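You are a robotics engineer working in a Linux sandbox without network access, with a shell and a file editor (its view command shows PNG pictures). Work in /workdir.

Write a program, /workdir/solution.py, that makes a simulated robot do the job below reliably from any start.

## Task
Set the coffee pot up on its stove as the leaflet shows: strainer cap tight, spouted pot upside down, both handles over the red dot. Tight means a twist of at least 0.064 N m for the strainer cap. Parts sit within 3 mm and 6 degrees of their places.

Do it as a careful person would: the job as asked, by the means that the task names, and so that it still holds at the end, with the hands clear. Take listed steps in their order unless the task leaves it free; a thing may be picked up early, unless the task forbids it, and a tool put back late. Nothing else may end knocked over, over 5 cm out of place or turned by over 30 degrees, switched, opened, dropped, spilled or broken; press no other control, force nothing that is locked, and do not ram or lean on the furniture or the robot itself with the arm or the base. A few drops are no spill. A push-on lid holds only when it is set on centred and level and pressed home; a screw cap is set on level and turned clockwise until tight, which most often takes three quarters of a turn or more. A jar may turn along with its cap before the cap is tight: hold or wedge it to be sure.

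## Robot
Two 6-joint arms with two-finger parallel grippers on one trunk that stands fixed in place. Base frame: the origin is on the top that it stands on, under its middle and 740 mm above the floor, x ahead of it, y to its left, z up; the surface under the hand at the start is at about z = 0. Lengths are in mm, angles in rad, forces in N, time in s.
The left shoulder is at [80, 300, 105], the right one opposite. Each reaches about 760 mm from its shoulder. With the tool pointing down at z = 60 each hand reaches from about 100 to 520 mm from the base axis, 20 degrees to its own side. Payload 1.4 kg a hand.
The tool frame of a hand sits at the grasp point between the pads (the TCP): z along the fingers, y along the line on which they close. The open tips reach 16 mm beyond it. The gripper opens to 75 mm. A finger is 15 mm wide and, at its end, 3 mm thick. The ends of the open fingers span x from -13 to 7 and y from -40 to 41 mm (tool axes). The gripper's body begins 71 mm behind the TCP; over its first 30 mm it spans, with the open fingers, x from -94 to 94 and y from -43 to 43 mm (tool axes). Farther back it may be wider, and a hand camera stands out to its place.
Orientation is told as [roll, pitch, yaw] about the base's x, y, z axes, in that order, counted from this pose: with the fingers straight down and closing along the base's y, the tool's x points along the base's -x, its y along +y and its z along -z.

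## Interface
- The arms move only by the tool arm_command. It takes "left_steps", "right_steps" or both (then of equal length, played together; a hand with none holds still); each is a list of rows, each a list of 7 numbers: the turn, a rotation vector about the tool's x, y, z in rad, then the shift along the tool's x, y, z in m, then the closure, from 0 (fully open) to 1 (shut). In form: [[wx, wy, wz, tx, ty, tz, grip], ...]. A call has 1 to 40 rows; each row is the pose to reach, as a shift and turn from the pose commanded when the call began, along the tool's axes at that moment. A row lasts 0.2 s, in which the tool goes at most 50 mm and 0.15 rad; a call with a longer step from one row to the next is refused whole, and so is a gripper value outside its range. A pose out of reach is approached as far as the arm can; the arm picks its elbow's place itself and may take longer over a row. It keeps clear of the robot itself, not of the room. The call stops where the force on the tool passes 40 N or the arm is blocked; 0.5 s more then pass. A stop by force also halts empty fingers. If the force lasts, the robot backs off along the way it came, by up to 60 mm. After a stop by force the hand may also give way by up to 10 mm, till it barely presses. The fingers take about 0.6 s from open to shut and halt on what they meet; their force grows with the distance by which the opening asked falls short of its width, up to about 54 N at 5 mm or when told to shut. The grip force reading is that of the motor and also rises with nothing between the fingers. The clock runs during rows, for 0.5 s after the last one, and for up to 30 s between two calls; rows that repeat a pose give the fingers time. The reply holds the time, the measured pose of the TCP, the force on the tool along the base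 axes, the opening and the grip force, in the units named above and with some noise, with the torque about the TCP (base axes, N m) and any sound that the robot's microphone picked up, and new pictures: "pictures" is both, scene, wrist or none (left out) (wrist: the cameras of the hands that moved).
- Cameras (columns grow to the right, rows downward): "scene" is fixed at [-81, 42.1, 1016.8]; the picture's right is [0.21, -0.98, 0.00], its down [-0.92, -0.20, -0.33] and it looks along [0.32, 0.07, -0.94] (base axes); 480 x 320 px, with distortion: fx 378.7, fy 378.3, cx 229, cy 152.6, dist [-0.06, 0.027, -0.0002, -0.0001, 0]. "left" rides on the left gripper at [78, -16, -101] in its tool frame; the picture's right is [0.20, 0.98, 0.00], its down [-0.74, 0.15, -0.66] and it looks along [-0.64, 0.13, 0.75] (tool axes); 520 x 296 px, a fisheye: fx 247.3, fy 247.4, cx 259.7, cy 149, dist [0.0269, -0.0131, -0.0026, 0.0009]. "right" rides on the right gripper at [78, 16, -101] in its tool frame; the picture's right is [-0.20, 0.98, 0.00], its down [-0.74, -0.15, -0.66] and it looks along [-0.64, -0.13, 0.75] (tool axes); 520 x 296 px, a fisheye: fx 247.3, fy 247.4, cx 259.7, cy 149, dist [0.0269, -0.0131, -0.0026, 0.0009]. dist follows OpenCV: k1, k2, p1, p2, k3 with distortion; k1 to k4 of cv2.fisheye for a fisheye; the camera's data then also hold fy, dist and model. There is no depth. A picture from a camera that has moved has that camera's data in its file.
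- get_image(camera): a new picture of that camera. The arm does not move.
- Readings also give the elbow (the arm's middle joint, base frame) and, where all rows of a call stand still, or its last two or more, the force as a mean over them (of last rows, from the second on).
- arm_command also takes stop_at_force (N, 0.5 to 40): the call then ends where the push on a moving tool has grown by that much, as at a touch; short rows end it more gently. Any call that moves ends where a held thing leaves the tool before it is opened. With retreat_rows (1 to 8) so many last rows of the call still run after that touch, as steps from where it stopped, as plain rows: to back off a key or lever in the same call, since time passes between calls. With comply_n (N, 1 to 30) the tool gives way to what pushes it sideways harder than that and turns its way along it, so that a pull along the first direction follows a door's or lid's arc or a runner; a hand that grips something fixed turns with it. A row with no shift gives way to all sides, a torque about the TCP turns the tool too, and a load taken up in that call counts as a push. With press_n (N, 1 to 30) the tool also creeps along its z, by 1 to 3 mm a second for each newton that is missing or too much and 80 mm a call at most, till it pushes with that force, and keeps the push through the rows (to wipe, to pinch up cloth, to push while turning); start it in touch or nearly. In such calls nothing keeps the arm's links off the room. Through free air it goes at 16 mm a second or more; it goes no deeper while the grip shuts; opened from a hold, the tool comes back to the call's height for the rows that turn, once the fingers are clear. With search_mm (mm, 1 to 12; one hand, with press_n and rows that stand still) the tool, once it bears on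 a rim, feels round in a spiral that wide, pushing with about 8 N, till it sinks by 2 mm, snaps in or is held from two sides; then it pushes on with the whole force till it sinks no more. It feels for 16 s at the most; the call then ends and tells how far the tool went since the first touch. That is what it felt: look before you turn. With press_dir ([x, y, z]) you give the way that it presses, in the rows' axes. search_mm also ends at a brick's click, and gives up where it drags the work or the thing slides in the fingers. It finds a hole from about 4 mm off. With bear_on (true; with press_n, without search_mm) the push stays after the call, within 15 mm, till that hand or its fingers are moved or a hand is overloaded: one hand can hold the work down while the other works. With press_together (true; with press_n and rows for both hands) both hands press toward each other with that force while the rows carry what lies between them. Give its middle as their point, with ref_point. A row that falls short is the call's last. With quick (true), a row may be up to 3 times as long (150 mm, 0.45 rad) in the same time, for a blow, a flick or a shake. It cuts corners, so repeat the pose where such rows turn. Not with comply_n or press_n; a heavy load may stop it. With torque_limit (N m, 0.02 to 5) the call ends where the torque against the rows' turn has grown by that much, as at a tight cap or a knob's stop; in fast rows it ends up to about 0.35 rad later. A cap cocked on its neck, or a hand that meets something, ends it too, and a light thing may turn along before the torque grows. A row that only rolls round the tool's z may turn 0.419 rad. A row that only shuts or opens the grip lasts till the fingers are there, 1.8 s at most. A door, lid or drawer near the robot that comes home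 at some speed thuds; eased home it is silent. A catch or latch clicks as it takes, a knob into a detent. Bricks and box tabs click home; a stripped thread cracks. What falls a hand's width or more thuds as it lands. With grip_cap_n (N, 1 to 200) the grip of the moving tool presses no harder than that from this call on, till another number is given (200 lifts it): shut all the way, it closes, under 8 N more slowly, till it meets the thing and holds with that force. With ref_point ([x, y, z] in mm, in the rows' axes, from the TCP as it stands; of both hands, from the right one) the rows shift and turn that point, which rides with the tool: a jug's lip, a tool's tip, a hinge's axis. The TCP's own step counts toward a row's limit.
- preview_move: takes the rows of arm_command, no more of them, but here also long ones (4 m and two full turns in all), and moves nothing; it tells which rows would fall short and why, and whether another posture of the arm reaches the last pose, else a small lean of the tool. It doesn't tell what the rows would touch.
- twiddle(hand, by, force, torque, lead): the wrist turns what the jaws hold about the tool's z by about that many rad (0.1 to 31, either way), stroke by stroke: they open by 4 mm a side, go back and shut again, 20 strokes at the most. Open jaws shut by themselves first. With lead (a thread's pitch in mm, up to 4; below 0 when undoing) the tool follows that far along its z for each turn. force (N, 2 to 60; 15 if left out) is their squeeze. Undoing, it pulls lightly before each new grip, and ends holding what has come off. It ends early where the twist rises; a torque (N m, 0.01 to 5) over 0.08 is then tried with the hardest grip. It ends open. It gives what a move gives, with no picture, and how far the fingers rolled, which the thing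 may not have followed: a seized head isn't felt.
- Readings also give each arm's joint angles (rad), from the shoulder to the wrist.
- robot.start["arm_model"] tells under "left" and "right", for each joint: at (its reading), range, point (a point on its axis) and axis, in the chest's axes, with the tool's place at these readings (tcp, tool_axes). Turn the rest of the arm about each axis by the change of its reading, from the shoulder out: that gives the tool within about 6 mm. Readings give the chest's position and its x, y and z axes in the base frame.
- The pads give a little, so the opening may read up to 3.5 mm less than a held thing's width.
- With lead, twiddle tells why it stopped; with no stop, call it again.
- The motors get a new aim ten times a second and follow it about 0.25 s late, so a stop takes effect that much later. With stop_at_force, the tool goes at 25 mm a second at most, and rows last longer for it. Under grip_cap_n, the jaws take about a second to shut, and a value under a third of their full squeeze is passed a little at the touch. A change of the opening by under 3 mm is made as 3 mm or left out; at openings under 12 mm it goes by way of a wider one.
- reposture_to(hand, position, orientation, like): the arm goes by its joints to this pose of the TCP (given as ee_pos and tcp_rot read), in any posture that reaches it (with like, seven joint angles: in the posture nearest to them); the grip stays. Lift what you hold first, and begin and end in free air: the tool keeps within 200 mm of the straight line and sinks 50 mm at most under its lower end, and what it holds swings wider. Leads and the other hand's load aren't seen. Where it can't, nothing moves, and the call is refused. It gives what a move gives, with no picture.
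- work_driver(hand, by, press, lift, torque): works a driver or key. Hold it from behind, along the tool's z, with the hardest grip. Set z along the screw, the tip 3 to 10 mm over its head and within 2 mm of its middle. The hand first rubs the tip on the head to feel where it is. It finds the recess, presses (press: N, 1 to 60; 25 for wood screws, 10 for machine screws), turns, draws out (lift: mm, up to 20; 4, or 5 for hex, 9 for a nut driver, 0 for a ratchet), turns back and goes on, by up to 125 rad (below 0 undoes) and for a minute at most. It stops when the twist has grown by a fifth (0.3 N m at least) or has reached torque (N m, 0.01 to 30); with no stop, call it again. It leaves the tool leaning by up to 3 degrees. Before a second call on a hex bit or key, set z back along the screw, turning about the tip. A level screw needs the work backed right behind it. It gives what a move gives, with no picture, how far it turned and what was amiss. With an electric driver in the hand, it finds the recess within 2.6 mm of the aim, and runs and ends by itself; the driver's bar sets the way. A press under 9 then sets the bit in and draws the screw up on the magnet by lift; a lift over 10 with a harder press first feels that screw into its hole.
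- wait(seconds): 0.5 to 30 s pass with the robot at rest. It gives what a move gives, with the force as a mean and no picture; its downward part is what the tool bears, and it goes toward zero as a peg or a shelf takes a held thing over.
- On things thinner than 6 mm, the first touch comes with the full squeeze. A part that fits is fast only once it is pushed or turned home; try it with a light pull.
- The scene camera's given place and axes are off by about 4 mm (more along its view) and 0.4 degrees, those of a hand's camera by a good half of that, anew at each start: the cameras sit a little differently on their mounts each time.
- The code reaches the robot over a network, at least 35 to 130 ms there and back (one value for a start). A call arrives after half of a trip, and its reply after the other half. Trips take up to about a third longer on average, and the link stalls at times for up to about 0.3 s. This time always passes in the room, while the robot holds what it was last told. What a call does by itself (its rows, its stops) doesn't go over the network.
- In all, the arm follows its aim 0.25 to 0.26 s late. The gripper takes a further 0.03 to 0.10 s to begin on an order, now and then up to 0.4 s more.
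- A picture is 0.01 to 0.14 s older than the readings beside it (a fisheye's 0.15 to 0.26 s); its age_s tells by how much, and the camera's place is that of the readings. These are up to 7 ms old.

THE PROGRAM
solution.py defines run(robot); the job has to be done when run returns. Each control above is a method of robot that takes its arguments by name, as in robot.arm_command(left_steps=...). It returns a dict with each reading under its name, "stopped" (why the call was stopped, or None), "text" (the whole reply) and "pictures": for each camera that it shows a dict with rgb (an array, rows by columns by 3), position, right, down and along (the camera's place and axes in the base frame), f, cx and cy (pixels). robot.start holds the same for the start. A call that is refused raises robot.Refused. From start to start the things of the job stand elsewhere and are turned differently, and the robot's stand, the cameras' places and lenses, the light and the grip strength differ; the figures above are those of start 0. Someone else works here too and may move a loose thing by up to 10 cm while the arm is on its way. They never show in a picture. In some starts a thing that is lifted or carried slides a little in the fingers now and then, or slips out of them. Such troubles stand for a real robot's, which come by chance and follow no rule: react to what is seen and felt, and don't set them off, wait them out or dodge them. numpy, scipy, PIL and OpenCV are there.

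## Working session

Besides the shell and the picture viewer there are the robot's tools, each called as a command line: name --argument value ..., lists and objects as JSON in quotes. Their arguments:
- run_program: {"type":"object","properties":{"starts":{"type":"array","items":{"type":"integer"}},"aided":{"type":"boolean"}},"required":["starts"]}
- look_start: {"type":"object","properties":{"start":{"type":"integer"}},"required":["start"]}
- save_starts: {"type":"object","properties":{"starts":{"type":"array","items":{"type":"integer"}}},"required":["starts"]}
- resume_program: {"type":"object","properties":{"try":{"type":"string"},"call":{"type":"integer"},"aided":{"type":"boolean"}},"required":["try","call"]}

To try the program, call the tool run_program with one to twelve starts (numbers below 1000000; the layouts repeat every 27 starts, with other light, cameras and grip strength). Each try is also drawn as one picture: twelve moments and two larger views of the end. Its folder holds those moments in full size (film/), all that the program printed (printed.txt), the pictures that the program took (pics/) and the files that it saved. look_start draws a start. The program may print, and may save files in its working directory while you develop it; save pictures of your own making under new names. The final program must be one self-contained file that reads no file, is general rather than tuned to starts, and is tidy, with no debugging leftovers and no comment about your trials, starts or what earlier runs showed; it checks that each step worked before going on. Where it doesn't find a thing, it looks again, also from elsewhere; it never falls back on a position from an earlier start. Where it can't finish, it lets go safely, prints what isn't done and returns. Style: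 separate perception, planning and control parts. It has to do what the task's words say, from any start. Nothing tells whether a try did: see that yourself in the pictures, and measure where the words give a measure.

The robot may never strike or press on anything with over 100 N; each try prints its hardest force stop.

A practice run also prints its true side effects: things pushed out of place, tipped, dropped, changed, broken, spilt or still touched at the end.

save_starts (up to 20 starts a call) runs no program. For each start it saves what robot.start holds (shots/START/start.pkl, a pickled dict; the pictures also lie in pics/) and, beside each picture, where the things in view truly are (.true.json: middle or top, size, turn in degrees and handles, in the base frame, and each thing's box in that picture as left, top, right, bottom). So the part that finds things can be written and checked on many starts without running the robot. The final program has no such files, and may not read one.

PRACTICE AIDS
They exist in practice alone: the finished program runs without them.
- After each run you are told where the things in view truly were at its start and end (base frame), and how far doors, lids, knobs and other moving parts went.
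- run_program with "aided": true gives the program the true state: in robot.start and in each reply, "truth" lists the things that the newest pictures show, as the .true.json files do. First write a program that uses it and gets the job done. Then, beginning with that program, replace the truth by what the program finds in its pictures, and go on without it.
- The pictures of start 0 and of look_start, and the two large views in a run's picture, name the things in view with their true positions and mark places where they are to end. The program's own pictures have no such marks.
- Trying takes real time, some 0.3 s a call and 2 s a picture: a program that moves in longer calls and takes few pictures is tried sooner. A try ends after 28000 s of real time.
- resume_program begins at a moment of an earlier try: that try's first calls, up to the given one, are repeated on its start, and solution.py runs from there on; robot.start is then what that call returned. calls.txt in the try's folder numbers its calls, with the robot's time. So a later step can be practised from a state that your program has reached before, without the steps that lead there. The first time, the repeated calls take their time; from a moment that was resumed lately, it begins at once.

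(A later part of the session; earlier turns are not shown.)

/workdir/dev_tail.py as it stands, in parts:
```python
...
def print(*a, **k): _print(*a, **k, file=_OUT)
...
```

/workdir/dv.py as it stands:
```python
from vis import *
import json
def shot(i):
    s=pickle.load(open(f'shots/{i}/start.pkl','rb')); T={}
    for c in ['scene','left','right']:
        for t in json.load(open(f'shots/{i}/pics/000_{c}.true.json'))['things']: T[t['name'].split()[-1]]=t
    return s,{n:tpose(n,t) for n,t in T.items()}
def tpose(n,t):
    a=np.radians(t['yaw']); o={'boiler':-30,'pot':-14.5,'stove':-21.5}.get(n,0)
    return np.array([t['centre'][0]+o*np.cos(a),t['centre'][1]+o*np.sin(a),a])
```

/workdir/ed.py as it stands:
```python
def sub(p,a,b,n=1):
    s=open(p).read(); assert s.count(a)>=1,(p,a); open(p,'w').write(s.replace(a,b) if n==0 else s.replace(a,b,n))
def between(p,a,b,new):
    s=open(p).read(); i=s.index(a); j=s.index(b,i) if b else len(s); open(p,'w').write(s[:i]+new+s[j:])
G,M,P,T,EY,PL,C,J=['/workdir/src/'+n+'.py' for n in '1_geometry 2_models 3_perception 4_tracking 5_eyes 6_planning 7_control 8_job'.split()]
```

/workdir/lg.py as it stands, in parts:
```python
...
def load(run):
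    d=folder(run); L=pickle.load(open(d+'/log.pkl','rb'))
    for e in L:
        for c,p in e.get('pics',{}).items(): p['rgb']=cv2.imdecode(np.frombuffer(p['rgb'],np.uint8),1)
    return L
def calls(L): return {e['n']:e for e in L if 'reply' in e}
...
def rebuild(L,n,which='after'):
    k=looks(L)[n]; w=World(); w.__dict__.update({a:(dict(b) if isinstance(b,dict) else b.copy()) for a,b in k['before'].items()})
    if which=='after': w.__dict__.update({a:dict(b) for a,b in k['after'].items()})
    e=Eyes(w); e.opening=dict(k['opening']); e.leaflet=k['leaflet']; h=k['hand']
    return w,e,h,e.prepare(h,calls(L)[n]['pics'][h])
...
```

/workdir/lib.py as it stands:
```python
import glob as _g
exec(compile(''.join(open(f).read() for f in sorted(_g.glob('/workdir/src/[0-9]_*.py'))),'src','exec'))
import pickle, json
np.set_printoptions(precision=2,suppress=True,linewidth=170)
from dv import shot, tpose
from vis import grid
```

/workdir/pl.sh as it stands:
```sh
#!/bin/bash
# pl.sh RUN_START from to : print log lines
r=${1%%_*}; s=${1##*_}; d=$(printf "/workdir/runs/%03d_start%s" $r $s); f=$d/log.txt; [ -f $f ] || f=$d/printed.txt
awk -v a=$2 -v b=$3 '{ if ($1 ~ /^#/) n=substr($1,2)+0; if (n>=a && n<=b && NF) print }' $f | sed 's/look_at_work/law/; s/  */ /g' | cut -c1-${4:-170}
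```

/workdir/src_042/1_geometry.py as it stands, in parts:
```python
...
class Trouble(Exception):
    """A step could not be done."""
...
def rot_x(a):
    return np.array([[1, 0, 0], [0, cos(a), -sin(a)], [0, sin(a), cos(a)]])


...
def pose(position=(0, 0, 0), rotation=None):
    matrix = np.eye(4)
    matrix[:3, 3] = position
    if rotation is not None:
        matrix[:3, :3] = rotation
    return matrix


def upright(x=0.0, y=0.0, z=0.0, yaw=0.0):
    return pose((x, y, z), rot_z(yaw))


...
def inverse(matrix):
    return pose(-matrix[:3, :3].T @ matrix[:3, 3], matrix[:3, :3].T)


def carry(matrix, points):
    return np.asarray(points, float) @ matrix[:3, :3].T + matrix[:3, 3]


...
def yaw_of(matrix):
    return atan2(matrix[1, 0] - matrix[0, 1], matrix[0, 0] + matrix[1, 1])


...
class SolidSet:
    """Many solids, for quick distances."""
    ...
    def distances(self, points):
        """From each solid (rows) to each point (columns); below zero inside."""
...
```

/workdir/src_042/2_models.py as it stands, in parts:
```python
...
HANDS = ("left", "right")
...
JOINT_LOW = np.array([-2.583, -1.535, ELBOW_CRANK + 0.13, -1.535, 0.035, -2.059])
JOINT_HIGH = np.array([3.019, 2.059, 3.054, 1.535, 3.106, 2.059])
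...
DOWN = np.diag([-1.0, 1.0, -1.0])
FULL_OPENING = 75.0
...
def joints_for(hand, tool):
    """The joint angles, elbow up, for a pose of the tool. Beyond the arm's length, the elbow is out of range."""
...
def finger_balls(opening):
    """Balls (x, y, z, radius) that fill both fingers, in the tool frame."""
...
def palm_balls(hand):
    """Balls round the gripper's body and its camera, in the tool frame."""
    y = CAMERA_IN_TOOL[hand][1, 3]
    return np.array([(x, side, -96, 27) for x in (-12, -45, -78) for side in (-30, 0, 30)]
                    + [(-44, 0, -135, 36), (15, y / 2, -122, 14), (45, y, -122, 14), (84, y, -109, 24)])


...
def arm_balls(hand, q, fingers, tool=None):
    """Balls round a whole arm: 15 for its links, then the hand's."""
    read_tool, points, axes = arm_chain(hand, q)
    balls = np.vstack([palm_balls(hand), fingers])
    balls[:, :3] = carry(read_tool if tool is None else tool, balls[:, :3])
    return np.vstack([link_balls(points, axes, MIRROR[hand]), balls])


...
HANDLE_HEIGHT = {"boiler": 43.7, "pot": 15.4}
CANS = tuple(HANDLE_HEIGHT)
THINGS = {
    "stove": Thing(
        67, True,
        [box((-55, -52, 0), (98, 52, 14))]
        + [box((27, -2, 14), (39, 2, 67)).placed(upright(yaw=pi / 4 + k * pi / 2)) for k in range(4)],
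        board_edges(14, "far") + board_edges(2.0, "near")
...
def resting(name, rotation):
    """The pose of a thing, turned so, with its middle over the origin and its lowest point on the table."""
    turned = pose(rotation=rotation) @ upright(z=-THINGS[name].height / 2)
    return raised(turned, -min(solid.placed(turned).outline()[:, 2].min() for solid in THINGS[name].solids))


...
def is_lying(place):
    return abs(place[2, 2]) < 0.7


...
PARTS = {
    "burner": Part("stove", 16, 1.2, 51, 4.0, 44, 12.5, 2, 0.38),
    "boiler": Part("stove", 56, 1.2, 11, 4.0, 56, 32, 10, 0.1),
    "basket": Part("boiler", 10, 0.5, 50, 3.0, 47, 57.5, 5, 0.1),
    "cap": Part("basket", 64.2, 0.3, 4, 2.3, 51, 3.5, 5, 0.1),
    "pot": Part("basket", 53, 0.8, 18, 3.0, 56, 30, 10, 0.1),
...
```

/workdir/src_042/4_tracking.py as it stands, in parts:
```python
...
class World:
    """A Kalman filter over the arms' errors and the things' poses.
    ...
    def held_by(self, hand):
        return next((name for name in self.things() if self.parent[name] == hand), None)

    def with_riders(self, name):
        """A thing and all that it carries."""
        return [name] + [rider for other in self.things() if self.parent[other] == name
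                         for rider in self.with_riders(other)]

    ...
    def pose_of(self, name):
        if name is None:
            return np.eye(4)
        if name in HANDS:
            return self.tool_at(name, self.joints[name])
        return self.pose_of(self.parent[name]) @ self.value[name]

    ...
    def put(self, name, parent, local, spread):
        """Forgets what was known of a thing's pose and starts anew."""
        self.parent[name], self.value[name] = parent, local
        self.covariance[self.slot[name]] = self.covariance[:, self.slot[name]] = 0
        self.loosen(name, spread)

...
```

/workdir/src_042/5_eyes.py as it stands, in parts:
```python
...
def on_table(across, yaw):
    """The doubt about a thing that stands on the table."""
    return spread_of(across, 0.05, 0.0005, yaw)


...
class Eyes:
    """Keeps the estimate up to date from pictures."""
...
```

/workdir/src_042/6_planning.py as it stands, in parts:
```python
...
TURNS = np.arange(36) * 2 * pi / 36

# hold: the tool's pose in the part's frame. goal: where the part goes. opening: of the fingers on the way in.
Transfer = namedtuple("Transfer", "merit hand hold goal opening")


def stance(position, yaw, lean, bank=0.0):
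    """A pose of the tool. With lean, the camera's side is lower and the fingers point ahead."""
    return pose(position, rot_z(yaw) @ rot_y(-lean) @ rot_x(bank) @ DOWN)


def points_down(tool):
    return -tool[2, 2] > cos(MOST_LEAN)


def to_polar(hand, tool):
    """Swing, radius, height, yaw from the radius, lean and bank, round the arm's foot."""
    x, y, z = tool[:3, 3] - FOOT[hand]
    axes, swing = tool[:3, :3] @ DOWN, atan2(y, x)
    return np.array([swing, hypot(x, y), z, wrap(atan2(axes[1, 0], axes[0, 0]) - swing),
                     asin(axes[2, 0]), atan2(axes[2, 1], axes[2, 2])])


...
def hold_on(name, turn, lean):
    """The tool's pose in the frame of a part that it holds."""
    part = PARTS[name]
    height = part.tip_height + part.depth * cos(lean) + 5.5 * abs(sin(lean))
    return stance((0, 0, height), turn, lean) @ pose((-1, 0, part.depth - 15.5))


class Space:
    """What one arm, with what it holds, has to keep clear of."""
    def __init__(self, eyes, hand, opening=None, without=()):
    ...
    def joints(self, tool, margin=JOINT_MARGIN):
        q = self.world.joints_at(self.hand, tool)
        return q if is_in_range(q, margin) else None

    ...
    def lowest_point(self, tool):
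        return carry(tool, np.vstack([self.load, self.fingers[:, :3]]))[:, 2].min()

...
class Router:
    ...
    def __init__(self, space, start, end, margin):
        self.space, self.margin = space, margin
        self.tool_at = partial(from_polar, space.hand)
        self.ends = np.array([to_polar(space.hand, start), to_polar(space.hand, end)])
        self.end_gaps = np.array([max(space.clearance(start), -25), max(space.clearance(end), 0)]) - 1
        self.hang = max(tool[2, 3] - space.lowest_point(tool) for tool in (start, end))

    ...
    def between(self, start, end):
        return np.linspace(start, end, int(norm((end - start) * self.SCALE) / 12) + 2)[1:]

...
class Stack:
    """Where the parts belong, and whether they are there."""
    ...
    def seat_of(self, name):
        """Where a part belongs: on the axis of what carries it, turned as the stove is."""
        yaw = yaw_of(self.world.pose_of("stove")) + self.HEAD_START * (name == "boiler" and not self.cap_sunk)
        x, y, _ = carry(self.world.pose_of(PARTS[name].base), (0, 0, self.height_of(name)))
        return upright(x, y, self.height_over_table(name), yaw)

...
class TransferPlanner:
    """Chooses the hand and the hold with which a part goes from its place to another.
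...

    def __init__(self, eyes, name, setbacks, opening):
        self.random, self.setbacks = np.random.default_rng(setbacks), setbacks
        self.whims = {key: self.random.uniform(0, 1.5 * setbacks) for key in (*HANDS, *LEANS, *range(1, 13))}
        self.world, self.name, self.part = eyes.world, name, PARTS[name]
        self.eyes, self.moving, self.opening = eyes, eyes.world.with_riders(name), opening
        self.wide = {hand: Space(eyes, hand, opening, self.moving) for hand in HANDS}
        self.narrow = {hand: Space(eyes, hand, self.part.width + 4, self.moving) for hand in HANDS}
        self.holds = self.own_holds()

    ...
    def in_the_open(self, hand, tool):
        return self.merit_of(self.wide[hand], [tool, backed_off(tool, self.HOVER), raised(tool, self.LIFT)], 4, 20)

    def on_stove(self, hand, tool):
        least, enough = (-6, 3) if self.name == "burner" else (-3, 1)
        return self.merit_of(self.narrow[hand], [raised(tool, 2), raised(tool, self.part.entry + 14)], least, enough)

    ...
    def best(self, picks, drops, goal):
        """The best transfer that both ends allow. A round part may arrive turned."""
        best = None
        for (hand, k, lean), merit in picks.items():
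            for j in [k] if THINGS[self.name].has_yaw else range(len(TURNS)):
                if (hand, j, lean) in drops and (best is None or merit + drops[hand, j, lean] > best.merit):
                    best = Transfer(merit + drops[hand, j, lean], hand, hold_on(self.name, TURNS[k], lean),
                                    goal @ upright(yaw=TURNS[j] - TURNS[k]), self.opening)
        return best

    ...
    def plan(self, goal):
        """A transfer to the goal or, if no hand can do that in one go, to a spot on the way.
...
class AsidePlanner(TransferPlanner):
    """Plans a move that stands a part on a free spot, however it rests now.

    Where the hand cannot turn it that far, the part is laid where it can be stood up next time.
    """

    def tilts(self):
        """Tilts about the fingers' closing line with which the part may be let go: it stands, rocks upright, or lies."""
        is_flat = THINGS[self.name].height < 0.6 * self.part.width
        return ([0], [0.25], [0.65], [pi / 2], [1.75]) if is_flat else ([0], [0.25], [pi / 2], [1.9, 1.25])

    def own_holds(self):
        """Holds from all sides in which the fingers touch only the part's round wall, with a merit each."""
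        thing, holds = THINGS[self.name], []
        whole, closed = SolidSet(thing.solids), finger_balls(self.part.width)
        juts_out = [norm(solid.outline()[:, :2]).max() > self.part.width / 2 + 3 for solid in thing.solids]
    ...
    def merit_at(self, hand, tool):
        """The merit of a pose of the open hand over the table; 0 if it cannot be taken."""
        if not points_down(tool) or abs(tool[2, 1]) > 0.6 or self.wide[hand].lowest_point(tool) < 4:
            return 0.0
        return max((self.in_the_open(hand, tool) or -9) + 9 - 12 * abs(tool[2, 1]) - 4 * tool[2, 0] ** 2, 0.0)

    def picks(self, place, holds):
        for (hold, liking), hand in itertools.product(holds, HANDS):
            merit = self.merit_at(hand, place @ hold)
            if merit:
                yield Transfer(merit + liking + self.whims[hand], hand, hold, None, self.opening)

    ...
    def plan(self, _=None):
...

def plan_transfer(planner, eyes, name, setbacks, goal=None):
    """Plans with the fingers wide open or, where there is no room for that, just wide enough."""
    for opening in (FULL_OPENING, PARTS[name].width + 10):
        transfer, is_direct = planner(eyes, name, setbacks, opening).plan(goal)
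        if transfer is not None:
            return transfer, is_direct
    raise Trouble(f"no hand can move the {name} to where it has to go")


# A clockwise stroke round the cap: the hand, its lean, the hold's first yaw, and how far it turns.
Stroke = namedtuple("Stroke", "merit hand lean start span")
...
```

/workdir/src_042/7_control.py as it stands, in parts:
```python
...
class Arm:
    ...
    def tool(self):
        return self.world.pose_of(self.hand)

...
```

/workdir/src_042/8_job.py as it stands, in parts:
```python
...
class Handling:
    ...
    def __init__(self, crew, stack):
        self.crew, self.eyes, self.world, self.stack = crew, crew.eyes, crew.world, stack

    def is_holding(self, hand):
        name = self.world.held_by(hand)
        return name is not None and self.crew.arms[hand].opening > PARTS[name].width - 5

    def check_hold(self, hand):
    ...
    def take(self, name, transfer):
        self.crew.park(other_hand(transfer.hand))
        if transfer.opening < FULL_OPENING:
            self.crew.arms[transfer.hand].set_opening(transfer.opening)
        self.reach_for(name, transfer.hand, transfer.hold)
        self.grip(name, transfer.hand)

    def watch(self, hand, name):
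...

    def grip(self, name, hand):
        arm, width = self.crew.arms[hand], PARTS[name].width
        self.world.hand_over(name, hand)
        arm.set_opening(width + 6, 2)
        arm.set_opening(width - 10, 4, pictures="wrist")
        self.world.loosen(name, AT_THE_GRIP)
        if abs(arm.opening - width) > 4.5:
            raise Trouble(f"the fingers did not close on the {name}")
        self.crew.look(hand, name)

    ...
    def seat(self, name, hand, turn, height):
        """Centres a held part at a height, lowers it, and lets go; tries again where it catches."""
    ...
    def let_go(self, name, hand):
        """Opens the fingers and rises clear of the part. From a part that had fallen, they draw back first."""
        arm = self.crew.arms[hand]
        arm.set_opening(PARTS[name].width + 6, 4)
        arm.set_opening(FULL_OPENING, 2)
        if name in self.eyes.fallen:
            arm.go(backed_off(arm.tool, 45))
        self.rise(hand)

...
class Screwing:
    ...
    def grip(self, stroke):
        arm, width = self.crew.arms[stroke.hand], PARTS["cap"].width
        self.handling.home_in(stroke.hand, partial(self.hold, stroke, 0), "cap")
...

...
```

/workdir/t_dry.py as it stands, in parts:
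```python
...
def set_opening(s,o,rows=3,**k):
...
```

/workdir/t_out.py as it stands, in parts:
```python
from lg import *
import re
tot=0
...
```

```bash
cd /workdir && ./pl.sh 42_70 24 38 170; echo; ./pl.sh 42_71 24 112 150 | cut -c1-150
```

```text
#24 sightings r boiler | boi 0.78/88/4 bur 1.00/21/0 pot 0.87/38/5 
#25 sightings r boiler | boi 0.74/88/5 sto 0.82/17/1 bur 1.00/48/2 cap 0.98/51/1 pot 0.50/14/1 
#25 checkpoint the burner in its ring
#27 watch l burner | bur 1.00/48/0 bas 1.00/91/2 cap 0.88/64/0 
#28 watch l burner | bur 0.00/48/0 bas 0.82/92/1 cap 0.95/64/2 NOT SEEN {'burner'} 
#28 TROUBLE ('the burner is not where it was',) __init__<check<reach_for<take<bring<place
Setback: the burner is not where it was
#31 sightings l burner | bur 1.00/48/1 bur 1.00/48/1 bur 0.23/52/13 bur 0.35/52/17 bur 0.44/32/18 bur 0.31/32/18 bur 0.31/32/26 bur 0.62/32/26 bur 0.28/32/15 bur 0.69/32/
#32 sightings l burner | bur 1.00/48/0 bur 1.00/48/0 bur 0.31/32/11 bur 0.56/32/15 bur 0.38/32/15 bur 0.66/32/18 bur 0.50/32/6 bur 0.56/32/14 bur 0.19/32/12 bur 0.38/32/2
#32 checkpoint the burner in its ring
#33 watch l burner | bur 1.00/48/0 bas 0.95/92/1 cap 0.83/12/0 
#34 watch l burner | bur 1.00/48/2 bas 0.63/54/1 cap 1.00/19/1 
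#35 watch l burner | bur 1.00/48/1 bas 0.60/17/0 cap 0.85/26/1 
#37 grip l burner | bur 1.00/48/1 bas 0.60/17/0 cap 0.73/26/1 
#38 lift l burner | bur 1.00/48/0 bas 0.73/45/0 cap 0.94/17/0 
#38 checkpoint burner held left lean 0.38 merit 36

#24 sightings r boiler | boi 0.75/88/1 sto 0.95/81/1 bur 1.00/48/2 cap 1.00/29/0 
#24 checkpoint the burner in its ring
#26 watch l burner | bur 1.00/48/3 pot 0.98/52/0 
#27 watch l burner | bur 1.00/48/2 pot 1.00/29/1 
#28 TROUBLE ('the left arm was stopped: out of reach',) play<follow<_follow<go<reach_for<take
Setback: the left arm was stopped: out of reach
#30 checkpoint the burner in its ring
#31 watch l burner | bur 1.00/48/1 pot 1.00/36/0 
#32 watch l burner | bur 1.00/48/0 pot 0.92/25/1 
#33 watch l burner | bur 1.00/48/1 pot 0.72/18/0 
#34 watch l burner | bur 0.85/48/17 pot 0.67/18/7 
#35 watch l burner | bur 1.00/48/2 pot 0.69/16/6 
#36 watch l burner | bur 1.00/48/0 pot 0.71/17/1 
#38 grip l burner | bur 1.00/48/16 pot 0.88/17/0 
#39 lift l burner | bur 1.00/48/0 pot 0.89/20/1 
#39 checkpoint burner held left lean 0.52 merit 31
#41 law l burner,stove | bur 1.00/48/0 sto 0.96/73/1 MISS [-1.8 2.9 69.2] y-0.0 t0.4 true [-1.3 3.5 70. ] y0 t0
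#42 law l burner,stove | bur 1.00/48/0 sto 0.89/74/2 MISS [ 0.6 0. 58.4] y-0.0 t0.3 true [ 2.3 -0. 59. ] y0 t0
#43 law l burner,stove | bur 1.00/48/0 sto 0.90/73/1 MISS [-0.4 -0.5 55.3] y-0.0 t0.1 true [ 1.3 -0.2 56. ] y0 t0
#44 law l burner,stove | bur 1.00/48/0 sto 0.86/69/2 MISS [ 0.5 0. 53.3] y-0.0 t0.0 true [ 2.3 -0. 54. ] y0 t0
#45 law l burner,stove | bur 1.00/48/0 sto 0.91/64/1 MISS [-0.8 0.2 45. ] y-0.0 t0.1 true [ 1.1 0.8 46. ] y0 t0
#46 law l burner,stove | bur 1.00/48/0 sto 0.89/62/2 MISS [ 0.1 0.1 40.9] y-0.0 t0.1 true [ 1.3 -0.2 42. ] y0 t0
#47 law l burner,stove | bur 1.00/48/0 sto 0.88/52/1 MISS [ 0.2 -0.7 30. ] y-0.0 t0.1 true [ 1.4 -1.2 31. ] y0 t0
#48 law l burner,stove | bur 1.00/48/0 sto 0.92/51/1 MISS [ 0.3 -0.5 19.4] y-0.0 t0.3 true [ 1.3 -0.2 20. ] y0 t0
#49 law l burner,stove | bur 1.00/48/0 sto 0.87/53/0 MISS [-1.9 1.4 10.5] y-0.0 t0.8 true [-1. 1.5 11. ] y0 t1
#50 law l burner,stove | bur 1.00/48/0 sto 0.96/54/1 MISS [-6.2 3.1 4.8] y-0.0 t1.8 true [-4.3 3. 5. ] y0 t2
#51 law l burner,stove | bur 1.00/48/0 sto 0.88/69/0 MISS [ 1.1 -1.4 52. ] y-0.0 t0.2 true [ 2.4 -1. 52. ] y0 t1
#52 law l burner,stove | bur 1.00/48/0 sto 0.86/69/0 MISS [ 2.1 -2.2 52.6] y-0.0 t0.6 true [ 2.6 -2. 53. ] y0 t1
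#53 law l burner,stove | bur 1.00/48/0 sto 0.94/70/5 MISS [-0.5 0.2 53.5] y-0.0 t0.1 true [ 1.1 0.8 54. ] y0 t0
#54 law l burner,stove | bur 1.00/48/0 sto 0.89/63/0 MISS [ 0.2 -0.4 45.2] y-0.0 t0.1 true [ 1.3 -0.2 46. ] y0 t0
#55 law l burner,stove | bur 1.00/48/0 sto 0.87/61/5 MISS [ 0.3 0.1 39.7] y-0.0 t0.2 true [ 1.3 -0.2 40. ] y0 t0
#56 law l burner,stove | bur 1.00/48/0 sto 0.83/52/3 MISS [-0.6 0.4 30.3] y-0.0 t0.1 true [ 1.3 -0.2 31. ] y0 t1
#57 law l burner,stove | bur 1.00/48/0 sto 0.90/51/1 MISS [-0.6 0.8 18.6] y-0.0 t0.2 true [ 1.1 0.8 20. ] y0 t0
#58 law l burner,stove | bur 1.00/48/0 sto 0.94/53/0 MISS [-2.4 1.4 10.2] y-0.0 t0.6 true [-1. 1.5 11. ] y0 t1
#59 law l burner,stove | bur 1.00/48/0 sto 0.96/53/5 MISS [-5.9 3.6 4.8] y-0.0 t1.7 true [-4.3 3. 5. ] y0 t2
#60 law l burner,stove | bur 1.00/48/0 sto 0.90/69/1 MISS [ 0.4 0.3 53.2] y-0.0 t0.1 true [ 1.3 -0.2 54. ] y0 t0
#61 law l burner,stove | bur 1.00/48/0 sto 0.93/68/0 MISS [ 0.7 -1.2 53.2] y-0.0 t0.1 true [ 2.3 -0. 54. ] y0 t0
#62 law l burner,stove | bur 1.00/48/0 sto 0.86/64/1 MISS [ 1. -0.9 46.9] y-0.0 t0.1 true [ 2.4 -1. 47. ] y0 t0
#63 law l burner,stove | bur 1.00/48/0 sto 0.84/57/2 MISS [ 1.7 -0.8 40.5] y-0.0 t0.1 true [ 2.4 -1. 41. ] y0 t0
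#64 law l burner,stove | bur 1.00/48/0 sto 0.83/52/1 MISS [ 1. -0.3 30. ] y-0.0 t0.1 true [ 2.3 -0. 31. ] y0 t0
#65 law l burner,stove | bur 1.00/48/0 sto 0.88/52/1 MISS [ 1.4 -0.2 18.8] y-0.0 t0.2 true [ 2.3 -0. 20. ] y0 t0
#66 law l burner,stove | bur 1.00/48/0 sto 0.93/54/0 MISS [-2.1 1.7 11.1] y-0.0 t1.3 true [-1. 1.5 12. ] y0 t1
#67 law l burner,stove | bur 1.00/48/0 sto 0.96/54/0 MISS [-6.3 3.1 5.4] y-0.0 t2.1 true [-4.3 3. 6. ] y0 t2
#68 law l burner,stove | bur 0.94/48/1 sto 0.93/68/0 MISS [ 0.5 -1. 53.2] y-0.0 t0.3 true [ 1.4 -1.2 53. ] y0 t3
#69 law l burner,stove | bur 1.00/48/1 sto 0.93/68/4 MISS [-0.8 -0.2 53. ] y-0.0 t0.3 true [ 0.1 0.7 53. ] y0 t2
#70 law l burner,stove | bur 1.00/48/0 sto 0.94/68/2 MISS [ 0.2 0.6 53.7] y-0.0 t0.2 true [ 1.1 0.8 53. ] y0 t2
#71 law l burner,stove | bur 1.00/48/0 sto 0.87/75/11 MISS [-1.5 1.5 54.3] y-0.0 t0.4 true [-1.2 2.5 54. ] y0 t2
#72 law l burner,stove | bur 1.00/48/0 sto 0.92/65/2 MISS [-1.6 2.3 47.6] y-0.0 t0.7 true [-0.2 2.6 47. ] y0 t2
#73 law l burner,stove | bur 1.00/48/0 sto 0.90/61/0 MISS [-0.9 1.4 40.9] y-0.0 t0.4 true [-0. 1.7 41. ] y0 t2
#74 law l burner,stove | bur 1.00/48/0 sto 0.87/54/4 MISS [-1. 1.7 29.7] y-0.0 t0.1 true [ 0.8 2.8 30. ] y0 t1
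#75 law l burner,stove | bur 1.00/48/0 sto 0.90/51/1 MISS [-1. 1.4 19.3] y-0.0 t0.2 true [ 0.9 1.5 20. ] y0 t1
#76 law l burner,stove | bur 1.00/48/0 sto 0.91/53/7 MISS [-0.6 1.8 9.6] y-0.0 t0.3 true [-0. 1.3 10. ] y0 t1
#77 law l burner,stove | bur 1.00/48/0 sto 0.96/52/1 MISS [-4. 3. 4.7] y-0.0 t1.3 true [-2.4 2.9 5. ] y0 t2
#78 law l burner,stove | bur 1.00/48/0 sto 0.94/68/0 MISS [-1.7 1.6 53.2] y-0.0 t1.5 true [-1. 1.1 53. ] y0 t2
#79 law l burner,stove | bur 1.00/48/0 sto 0.87/68/4 MISS [ 1.7 2.1 54.2] y-0.0 t0.1 true [ 2.9 1.8 55. ] y0 t1
#80 law l burner,stove | bur 1.00/48/0 sto 0.91/69/13 MISS [ 1.3 1.5 54.1] y-0.0 t0.3 true [ 1.9 1.6 55. ] y0 t1
#81 law l burner,stove | bur 1.00/48/0 sto 0.89/66/1 MISS [ 0.5 2.6 46.8] y-0.0 t0.2 true [ 1.7 2.6 47. ] y0 t1
#82 law l burner,stove | bur 1.00/48/0 sto 0.84/57/2 MISS [ 0.8 1.5 38.8] y-0.0 t0.3 true [ 1.9 1.6 39. ] y0 t1
#83 law l burner,stove | bur 1.00/48/0 sto 0.87/53/0 MISS [ 1.1 0.6 30.1] y-0.0 t0.2 true [ 2.1 0.6 31. ] y0 t1
#84 law l burner,stove | bur 1.00/48/0 sto 0.88/51/0 MISS [ 0.5 1.2 20.2] y-0.0 t0.2 true [ 2.1 0.6 21. ] y0 t1
#85 law l burner,stove | bur 1.00/48/0 sto 0.92/52/0 MISS [-0.5 1.4 10.4] y-0.0 t0.4 true [ 0.9 1.5 11. ] y0 t1
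#86 law l burner,stove | bur 1.00/48/0 sto 0.96/52/2 MISS [-3.8 3.5 4.9] y-0.0 t1.5 true [-2.4 2.9 5. ] y0 t2
#87 law l burner,stove | bur 1.00/48/0 sto 0.94/66/1 MISS [ 2.3 1.4 51.4] y-0.0 t0.5 true [ 2.9 1.8 52. ] y0 t1
#88 law l burner,stove | bur 1.00/48/0 sto 0.91/67/1 MISS [-1.4 -0.7 53.5] y-0.0 t0.4 true [ 0.3 -0.7 54. ] y0 t1
#89 law l burner,stove | bur 1.00/48/0 sto 0.89/65/0 MISS [-1. -1.1 46.3] y-0.0 t0.1 true [ 0.3 -0.7 47. ] y0 t1
#90 law l burner,stove | bur 1.00/48/0 sto 0.89/55/1 MISS [-0. -1.6 39.3] y-0.0 t0.1 true [ 1.5 -1.5 40. ] y0 t1
#91 law l burner,stove | bur 1.00/48/0 sto 0.88/51/0 MISS [-0.5 -1.3 29.9] y-0.0 t0.1 true [ 0.5 -1.7 30. ] y0 t1
#92 law l burner,stove | bur 1.00/48/0 sto 0.92/50/0 MISS [-0.9 -1.1 19.5] y-0.0 t0.3 true [ 0.5 -1.7 20. ] y0 t1
#93 law l burner,stove | bur 1.00/48/0 sto 0.94/52/1 MISS [-1.3 -0.6 9.4] y-0.0 t0.2 true [ 0.3 -0.7 10. ] y0 t1
#94 law l burner,stove | bur 1.00/48/0 sto 0.92/53/0 MISS [-3.6 0.8 4.4] y-0.0 t0.9 true [-3. 0.8 5. ] y0 t1
#95 law l burner,stove | bur 1.00/48/0 sto 0.88/67/0 MISS [-0.8 -1. 51.8] y-0.0 t0.5 true [ 0.3 -0.7 52. ] y0 t1
#95 TROUBLE ('the burner does not go onto its seat',) seat<put_on<bring<place<work<run
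Setback: the burner does not go onto its seat
#97 put_down l burner | bur 1.00/48/0 sto 0.94/87/1 
#103 put_down l burner | bur 1.00/48/0 sto 0.97/86/1 
#103 checkpoint the burner in its ring
#105 watch r burner | bur 1.00/48/2 sto 0.93/113/1 boi 0.94/40/0 cap 1.00/64/1 pot 0.92/12/0 
#106 watch r burner | bur 1.00/48/0 sto 0.98/105/0 cap 0.91/64/3 pot 0.76/21/1 
#107 watch r burner | bur 1.00/48/0 sto 0.94/95/1 cap 0.74/42/3 pot 0.42/19/0 pot 0.42/19/0 
#108 watch r burner | bur 1.00/48/0 sto 0.90/88/1 cap 0.76/42/1 pot 0.38/21/0 pot 0.38/21/0 
#109 watch r burner | bur 1.00/48/0 sto 0.89/89/0 cap 0.68/44/2 pot 0.50/22/1 
#110 watch r burner | bur 1.00/48/0 sto 0.91/91/0 cap 0.76/42/1 pot 0.43/21/0 pot 0.43/21/0 
#112 grip r burner | bur 1.00/48/1 sto 0.92/85/3 boi 0.77/29/0 cap 0.67/42/1 pot 0.57/21/0 
```

```bash
cd /workdir && cat > t_71.py <<'E'
exec(open('lg.py').read().split("if __name__")[0])
L=load('42_71'); C=calls(L)
for n in (47,48,49,50,58,59):
    w,e,h,p=rebuild(L,n); q=w.joints[h]; tool=w.pose_of(h)
    sp=Space(e,h,without=['burner']); b=arm_balls(h,q,sp.fingers,tool)
    d=sp.solids.distances(b[2:,:3])-b[2:,3]; i,j=np.unravel_index(d.argmin(),d.shape)
    r=C[n]['reply']
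    print(n,'q',q.round(2),'polar',to_polar(h,tool).round(2),'gap %.1f solid %d ball'%(d.min(),i),carry(inverse(tool),b[2+j,:3]).round(0),'F',r[h+'_wrist_force'],'lag',((q-joints_for(h,C[n]['cmd'][h] if False else C[n+1]['cmd'][h]))*1000).round(0), 'yaw to stove %.0f'%np.degrees(yaw_of(inverse(w.pose_of('stove'))@tool@pose(rotation=DOWN))))
    if n==50: print(r['text'][:600])
print(JOINT_LOW,JOINT_HIGH)
E
python3 t_71.py; python3 lg.py 42_71 48,49,50,51 1.6
```

```text
47 q [0.79 0.17 1.87 0.66 1.87 0.54] polar [ -0.7  376.3   73.35   0.52   0.51   0.01] gap 3.6 solid 1 ball [  5. -24.   0.] F [-0.8, 0.1, -0.5] lag [-0.  1.  6.  3. -0.  2.] yaw to stove 180
48 q [0.79 0.18 1.9  0.63 1.87 0.53] polar [ -0.7  376.44  62.81   0.52   0.51   0.02] gap 0.5 solid 1 ball [  4. -26. -12.] F [-0.2, 1.3, -2.8] lag [ 0.  4.  1.  6. -0. -1.] yaw to stove 179
49 q [0.79 0.18 1.94 0.57 1.86 0.54] polar [ -0.7  378.96  53.72   0.53   0.52   0.  ] gap -2.5 solid 4 ball [  4.  26. -20.] F [1.6, -2.1, -0.3] lag [-0. -1.  5. -7. -2.  3.] yaw to stove 180
50 q [0.79 0.19 1.96 0.52 1.87 0.53] polar [ -0.7  383.03  47.85   0.53   0.54  -0.  ] gap -2.1 solid 4 ball [  2.  28. -29.] F [3.0, -1.2, 1.6] lag [ -1.  -6.   1. -18.   2.  -5.] yaw to stove 179
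time_s: 154.0
left_ee_pos: [349.8, 48.1, 49.9]
left_tcp_rot: [-0.005, -0.55, -0.185]
left_wrist_force: [3.0, -1.2, 1.6]
left_wrist_torque: [0.0, 0.08, -0.11]
left_gripper_width: 42.6
left_gripper_force: 54.7
left_joint angles: [0.785, 0.192, 0.0, 1.957, 0.522, 1.866, 0.527]
left_elbow: [109.9, 250.1, 364.1]
right_ee_pos: [268.7, -409.3, 226.8]
right_tcp_rot: [0.002, -0.44, -0.517]
right_wrist_force: [-0.5, -0.4, -0.5]
right_wrist_torque: [0.03, -0.01, 0.0]
right_gripper_width: 75.0
right_gripper_force: 0.2
right_joint angles: [-0.478, -0.291, 0.0, 1.672, 1.321, 1.585, 0.033]
right_elbow: [11.1
58 q [0.79 0.19 1.93 0.57 1.87 0.53] polar [ -0.7  379.29  53.71   0.52   0.52   0.01] gap -2.2 solid 4 ball [  4.  26. -20.] F [-0.1, 0.2, -1.4] lag [-1.  4.  2. -5. -1. -3.] yaw to stove 179
59 q [0.79 0.19 1.95 0.53 1.87 0.53] polar [ -0.7  382.99  48.18   0.53   0.54  -0.  ] gap -2.9 solid 4 ball [  4.  26. -20.] F [-0.4, 1.0, 0.2] lag [  2.  -3.  -3. -11.   4.   0.] yaw to stove 180
[-2.583 -1.535  0.37  -1.535  0.035 -2.059] [3.019 2.059 3.054 1.535 3.106 2.059]
48 
49 
50 
51 
```

View /workdir/v/a.png

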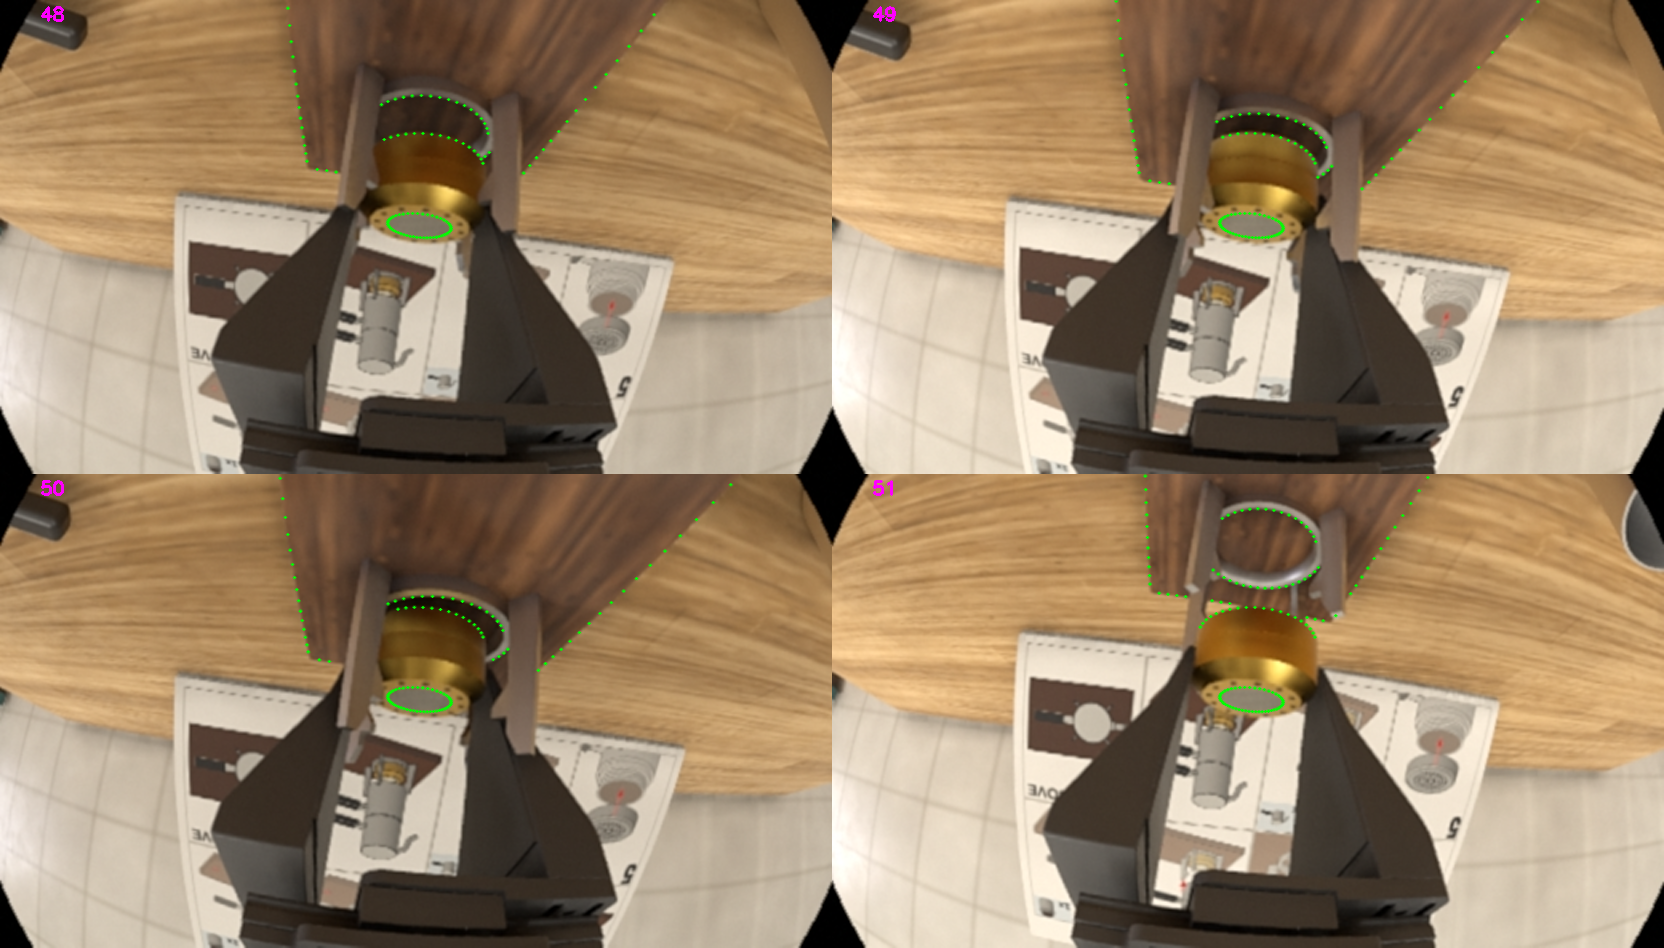

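```bash
cd /workdir && cat > t_bl.py <<'E'
exec(open('lg.py').read().split("if __name__")[0])
import re
S=SolidSet(THINGS['stove'].solids)
for op in (44,48,56,75):
  print(op,[ (lean,round(max(min((S.distances(carry(upright(z=16+h)@hold_on('burner',t,lean),finger_balls(op)[:,:3]))-finger_balls(op)[:,3]).min() for h in range(0,52,3)) for t in np.arange(-30,31,2)*pi/180),1), [round(float(min((S.distances(carry(upright(z=16+h)@hold_on('burner',radians(t),lean),finger_balls(op)[:,:3]))-finger_balls(op)[:,3]).min() for h in range(0,52,3))),1) for t in (0,5,10)]) for lean in (0.12,0.25,0.38,0.45,0.52)])
for d in sorted(glob.glob('runs/0[34][0-9]_start*')):
    f=d+'/log.txt'
    if not os.path.exists(f): continue
    t=open(f).read()
    for m in re.finditer(r'burner held (\w+) lean ([\d.-]+)(.*?)(?=checkpoint|\Z)',t,re.S):
        ms=re.findall(r'burner,stove.*MISS \[(.*?)\]',m.group(3))
        if ms and m.group(2)!='0.38': print(d[5:],m.group(2),len(ms),ms[-1],'|',ms[-2])
E
sed -i 's/^import re$/import re,os/' t_bl.py; python3 t_bl.py | sed 's/np.float64//g'
```

```text
44 [(0.12, (-4.6), [-4.6, -4.7, -4.6]), (0.25, (-1.8), [-1.8, -4.7, -4.8]), (0.38, (0.7), [0.7, -1.5, -4.1]), (0.45, (-1.4), [-1.4, -3.4, -5.7]), (0.52, (-3.6), [-3.6, -4.9, -6.7])]
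48 [(0.12, (-3.2), [-3.2, -6.0, -5.4]), (0.25, (-0.4), [-0.4, -3.4, -6.0]), (0.38, (1.9), [1.9, -0.5, -3.0]), (0.45, (-0.2), [-0.2, -2.7, -4.5]), (0.52, (-2.4), [-2.4, -4.7, -6.1])]
56 [(0.12, (-0.3), [-0.3, -3.1, -4.6]), (0.25, (2.1), [2.1, -0.9, -4.2]), (0.38, (4.5), [4.5, 1.6, -1.1]), (0.45, (2.4), [2.4, -0.7, -3.0]), (0.52, (0.4), [0.4, -2.5, -3.8])]
75 [(0.12, (8.7), [8.7, 6.3, 4.4]), (0.25, (9.7), [9.7, 6.9, 4.4]), (0.38, (11.5), [11.5, 8.4, 5.7]), (0.45, (10.1), [10.1, 7.3, 4.9]), (0.52, (9.1), [9.1, 6.6, 4.5])]
031_start17 0.52 18 -2.5  1.7  4.  |  0.5 -0.4  9. 
031_start8 0.52 10  1.2 -3.1  3.8 | -1.2 -0.2  8. 
032_start34 0.68 52 -3.5 -0.1 54.3 | -1.3 -1.5 25.5
032_start35 0.52 69 -2.3  2.7 56.  | 5.  1.1 5.4
042_start71 0.52 55 -0.8 -1.  51.8 | -3.6  0.8  4.4
```

```bash
cd /workdir && python3 - <<'E'
from ed import *
sub(PL,'least, enough = (-6, 3) if self.name == "burner" else (-3, 1)','least, enough = (-1, 2) if self.name == "burner" else (-3, 1)')
E
cat > t_bs.py <<'E'
from lib import *
rnd=np.random.default_rng(0)
for x in range(80,481,40):
    row=''
    for y in range(-300,301,50):
        c=0
        for yaw in np.arange(4)*pi/8:
            w=World(); e=Eyes(w); w.put('stove',None,upright(x,y,0,yaw),on_table(1,.01)); w.put('burner',None,upright(700,0),on_table(1,.01))
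            p=TransferPlanner(e,'burner',0,75); seat=Stack(w).seat_of('burner')
            c+=any(p.on_stove(h,seat@hold_on('burner',TURNS[k],l)) is not None for h in HANDS for k in (0,9,18,27) for l in (0.38,0.25))
        row+=str(c)
    print(x,row)
E
python3 t_bs.py; python3 - <<'E'
exec(open('/workdir/lg.py').read().split("if __name__")[0])
L=load('42_71'); C=calls(L)
t=C[28]['reply']['text']; print(C[28]['reply']['stopped']); print([l for l in t.splitlines() if 'reach' in l])
for n in (26,27,28): print(C[n]['reply']['left_joint angles'], C[n]['reply']['left_ee_pos'])
print(joints_for('left',C[29]['cmd']['left']) if C[29]['cmd']['left'] is not None else None, np.array(C[28]['args']['left_steps'])[-4:])
E
```

```text
80 0014400044100
120 0024444444200
160 0044444444400
200 4444444444444
240 4444444444444
280 4444444444444
320 4444444444444
360 4444444444444
400 4444444444444
440 4444444444444
480 4444443444444
None
["left hand out of reach, approached as far as the arm can: row 5 (row 5: the arm would meet the robot's body; short by 3.0 mm and 0.0 rad)"]
[1.395, 0.614, 0.0, 1.094, 1.115, 1.328, -0.677] [128.8, -161.0, 105.6]
[1.415, 0.695, 0.0, 1.148, 0.97, 1.335, -0.656] [123.0, -182.2, 59.6]
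[1.421, 0.728, 0.0, 1.164, 0.935, 1.337, -0.649] [120.6, -185.0, 40.9]
[ 1.421  0.732  1.16   0.937  1.336 -0.649] [[ 0.003  0.01  -0.007  0.003 -0.002  0.031  0.   ]
 [ 0.003  0.01  -0.007  0.003 -0.002  0.031  0.   ]
 [ 0.003  0.01  -0.007  0.003 -0.002  0.031  0.   ]
 [-0.    -0.001 -0.002  0.001  0.001  0.025  0.   ]]
```

```bash
cd /workdir && python3 - <<'E'
from ed import *
sub(M,'''CANS = tuple(HANDLE_HEIGHT)
''','''HANDLE_THICKNESS = 12.0
CANS = tuple(HANDLE_HEIGHT)
''')
sub(PL,'''# hold: the tool's pose in the part's frame. goal: where the part goes. opening: of the fingers on the way in.
Transfer = namedtuple("Transfer", "merit hand hold goal opening")
''','''# hold: the tool's pose in the part's frame. goal: where the part goes.
# width: of the part where it is held. opening: of the fingers on the way in.
Transfer = namedtuple("Transfer", "merit hand hold goal width opening")
''')
sub(PL,"def __init__(self, eyes, name, setbacks, opening):","def __init__(self, eyes, name, setbacks, width, opening):")
sub(PL,"self.eyes, self.moving, self.opening = eyes, eyes.world.with_riders(name), opening","self.eyes, self.moving, self.width, self.opening = eyes, eyes.world.with_riders(name), width, opening")
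sub(PL,"Space(eyes, hand, self.part.width + 4, self.moving)","Space(eyes, hand, width + 4, self.moving)")
sub(PL,"self.part.width","self.width",0)
sub(PL,"TURNS[j] - TURNS[k]), self.opening)","TURNS[j] - TURNS[k]), self.width, self.opening)")
sub(PL,"hand, hold, None, self.opening)","hand, hold, None, self.width, self.opening)")
sub(PL,'''    Where the hand cannot turn it that far, the part is laid where it can be stood up next time.
    """
''','''    Where the hand cannot turn it that far, the part is laid where it can be stood up next time.
    """

    BANK_COST = 12.0
''')
sub(PL,'''        if not points_down(tool) or abs(tool[2, 1]) > 0.6 or self.wide[hand].lowest_point(tool) < 4:
            return 0.0
        return max((self.in_the_open(hand, tool) or -9) + 9 - 12 * abs(tool[2, 1]) - 4 * tool[2, 0] ** 2, 0.0)
''','''        bank_cost = self.BANK_COST * abs(tool[2, 1])
        if not points_down(tool) or bank_cost > 7.2 or self.wide[hand].lowest_point(tool) < 4:
            return 0.0
        return max((self.in_the_open(hand, tool) or -9) + 9 - bank_cost - 4 * tool[2, 0] ** 2, 0.0)
''')
between(PL,'def plan_transfer(','# A clockwise stroke round','''class HandlePlanner(AsidePlanner):
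    """Plans to take a lying can by the flat faces of its handle, and to turn it about the handle till it rocks upright."""

    BANK_COST = 0.0

    def tilts(self):
        return [0.56], [0.64]

    def own_holds(self):
        body, holds = SolidSet(THINGS[self.name].solids[:1]), []
        balls = np.vstack([finger_balls(self.opening)] + [palm_balls(hand) for hand in HANDS])
        for side, yaw, lean, out in itertools.product((-1, 1), (0, pi), np.arange(-2, 3) * 0.2, (54, 60, 66, 72)):
            hold = pose((out, 0, HANDLE_HEIGHT[self.name]), rot_x(side * pi / 2)) @ stance((0, 0, 0), yaw, lean)
            hold = hold @ pose((-1, 0, -7))
            gap = (body.distances(carry(hold, balls[:, :3])) - balls[:, 3]).min()
            if gap > 5:
                holds.append((hold, min(gap, 12) - out / 4 - 5 * abs(lean) + self.random.uniform(0, 2 * self.setbacks)))
        return holds

    def tilted(self, hold, tilt):
        return resting(self.name, rot_x(tilt))


def plan_transfer(planner, eyes, name, setbacks, goal=None):
    """Plans with the fingers wide open or, where there is no room for that, just wide enough."""
    width = PARTS[name].width
    choices = [(planner, width, FULL_OPENING), (planner, width, width + 10)]
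    if name in CANS and is_lying(eyes.world.pose_of(name)):
        choices.append((HandlePlanner, HANDLE_THICKNESS, 3 * HANDLE_THICKNESS))
    for kind, width, opening in choices:
        transfer, is_direct = kind(eyes, name, setbacks, width, opening).plan(goal)
        if transfer is not None:
            return transfer, is_direct
    raise Trouble(f"no hand can move the {name} to where it has to go")


''')
sub(J,'''        self.crew, self.eyes, self.world, self.stack = crew, crew.eyes, crew.world, stack

    def is_holding(self, hand):
        name = self.world.held_by(hand)
        return name is not None and self.crew.arms[hand].opening > PARTS[name].width - 5
''','''        self.crew, self.eyes, self.world, self.stack = crew, crew.eyes, crew.world, stack
        self.held_width = 0.0

    def is_holding(self, hand):
        return self.world.held_by(hand) is not None and self.crew.arms[hand].opening > self.held_width - 5
''')
sub(J,"        self.grip(name, transfer.hand)\n","        self.grip(name, transfer.hand, transfer.width)\n")
sub(J,'''    def grip(self, name, hand):
        arm, width = self.crew.arms[hand], PARTS[name].width
''','''    def grip(self, name, hand, width):
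        arm, self.held_width = self.crew.arms[hand], width
''')
sub(J,'''        arm.set_opening(PARTS[name].width + 6, 4)
        arm.set_opening(FULL_OPENING, 2)
''','''        arm.set_opening(self.held_width + 6, 4)
        arm.set_opening(min(3 * self.held_width, FULL_OPENING), 2)
''')
E
cat ed.py; sed -n '/^def plan_transfer/,/^SHORTEST/p' src/6_planning.py | tail -8; cat t_right.py; grep -n "Planner(" t_dry.py e12.py e11.py t_bs.py
```

```text
def sub(p,a,b,n=1):
    s=open(p).read(); assert s.count(a)>=1,(p,a); open(p,'w').write(s.replace(a,b) if n==0 else s.replace(a,b,n))
def between(p,a,b,new):
    s=open(p).read(); i=s.index(a); j=s.index(b,i) if b else len(s); open(p,'w').write(s[:i]+new+s[j:])
G,M,P,T,EY,PL,C,J=['/workdir/src/'+n+'.py' for n in '1_geometry 2_models 3_perception 4_tracking 5_eyes 6_planning 7_control 8_job'.split()]
        if transfer is not None:
            return transfer, is_direct
    raise Trouble(f"no hand can move the {name} to where it has to go")


# A clockwise stroke round the cap: the hand, its lean, the hold's first yaw, and how far it turns.
Stroke = namedtuple("Stroke", "merit hand lean start span")
SHORTEST_STROKE = 0.62
# kinematic test of righting: python3 t_right.py name posture n
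src=open('t_dry.py').read(); exec(src[:src.index("for i in map(int")])
name,pk,N=sys.argv[1],int(sys.argv[2]),int(sys.argv[3]); ok=0
def checkpoint(h,label,**k):
    if 'transfer' in k:
        t=k['transfer']; tool=JOB.world.pose_of(t.hand); a=to_polar(t.hand,tool); b=to_polar(t.hand,t.goal@t.hold)
        OUT.append('%s[z%.0f lean %.1f b%.1f>%.1f tilt %.0f]'%(t.hand[0],carry(t.hold,(0,0,8))[2],a[4],a[5],b[4],np.degrees(tilt_of(t.goal))))
for i in range(N):
    rnd=np.random.default_rng(i); s,T=shot(i%27); OUT=[]
    for k in (27,54):
        if os.path.exists(f'shots/{i%27+k}'): T={**shot(i%27+k)[1],**T}
    r=R(); r.start=s; JOB=job=Job(r); t0=time.time(); w=job.world
    pic=job.eyes.prepare('scene',s['pictures']['scene']); job.eyes.find_leaflet(pic); job.eyes.map_table(pic)
    for n in THINGS: w.put(n,None,upright(*T[n][:2],0,T[n][2]),on_table(1,.01)); job.eyes.confirmed.add(n)
    for b in PARTS:
        if b==name: break
        w.put(b,PARTS[b].base,upright(z=PARTS[b].seat),on_table(1,.01))
    others=SolidSet(job.eyes.obstacles([name])+job.eyes.fixtures)
    while 1:
        f=rnd.uniform(); xy=f*T[name][:2]+(1-f)*T['stove'][:2]+rnd.normal(size=2)*50; pl=upright(*xy,0,rnd.uniform(0,6.3))@POSTURES[name][pk].rest
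        if min(others.distances(x.placed(pl).outline()).min() for x in THINGS[name].solids)>3: break
    w.put(name,None,pl,on_table(1,.01))
    for h in HANDS: job.crew.park(h)
    for k in range(5):
        try: job.setbacks=k; job.free_hands(); job.right_toppled()
        except Trouble as x: OUT.append('!'+str(x)[:40]); continue
        p=w.pose_of(name); tl=tilt_of(p)
        if tl<.7: ok+=1; break
        ax=np.cross((0,0,1),p[:3,2]); w.put(name,None,pose(middle_of(name,p)*(1,1,0))@resting(name,cv2.Rodrigues(unit(ax)*(pi/2-tl))[0]@p[:3,:3]),on_table(1,.01))
    else: OUT.append('FAILED')
    if 'FAILED' in OUT or len(sys.argv)>4: P(i,xy.round(),'%.0fs'%(time.time()-t0),' '.join(dict.fromkeys(OUT))[:200],flush=True)
P(name,pk,ok,'of',N)
e12.py:25:            p=TransferPlanner(eyes,name,0,FULL_OPENING); picks=p.options(level(world.pose_of(name)),p.in_the_open)
e11.py:15:        p=TransferPlanner(eyes,name,0,FULL_OPENING); picks=p.options(level(world.pose_of(name)),p.in_the_open)
t_bs.py:9:            p=TransferPlanner(e,'burner',0,75); seat=Stack(w).seat_of('burner')
```

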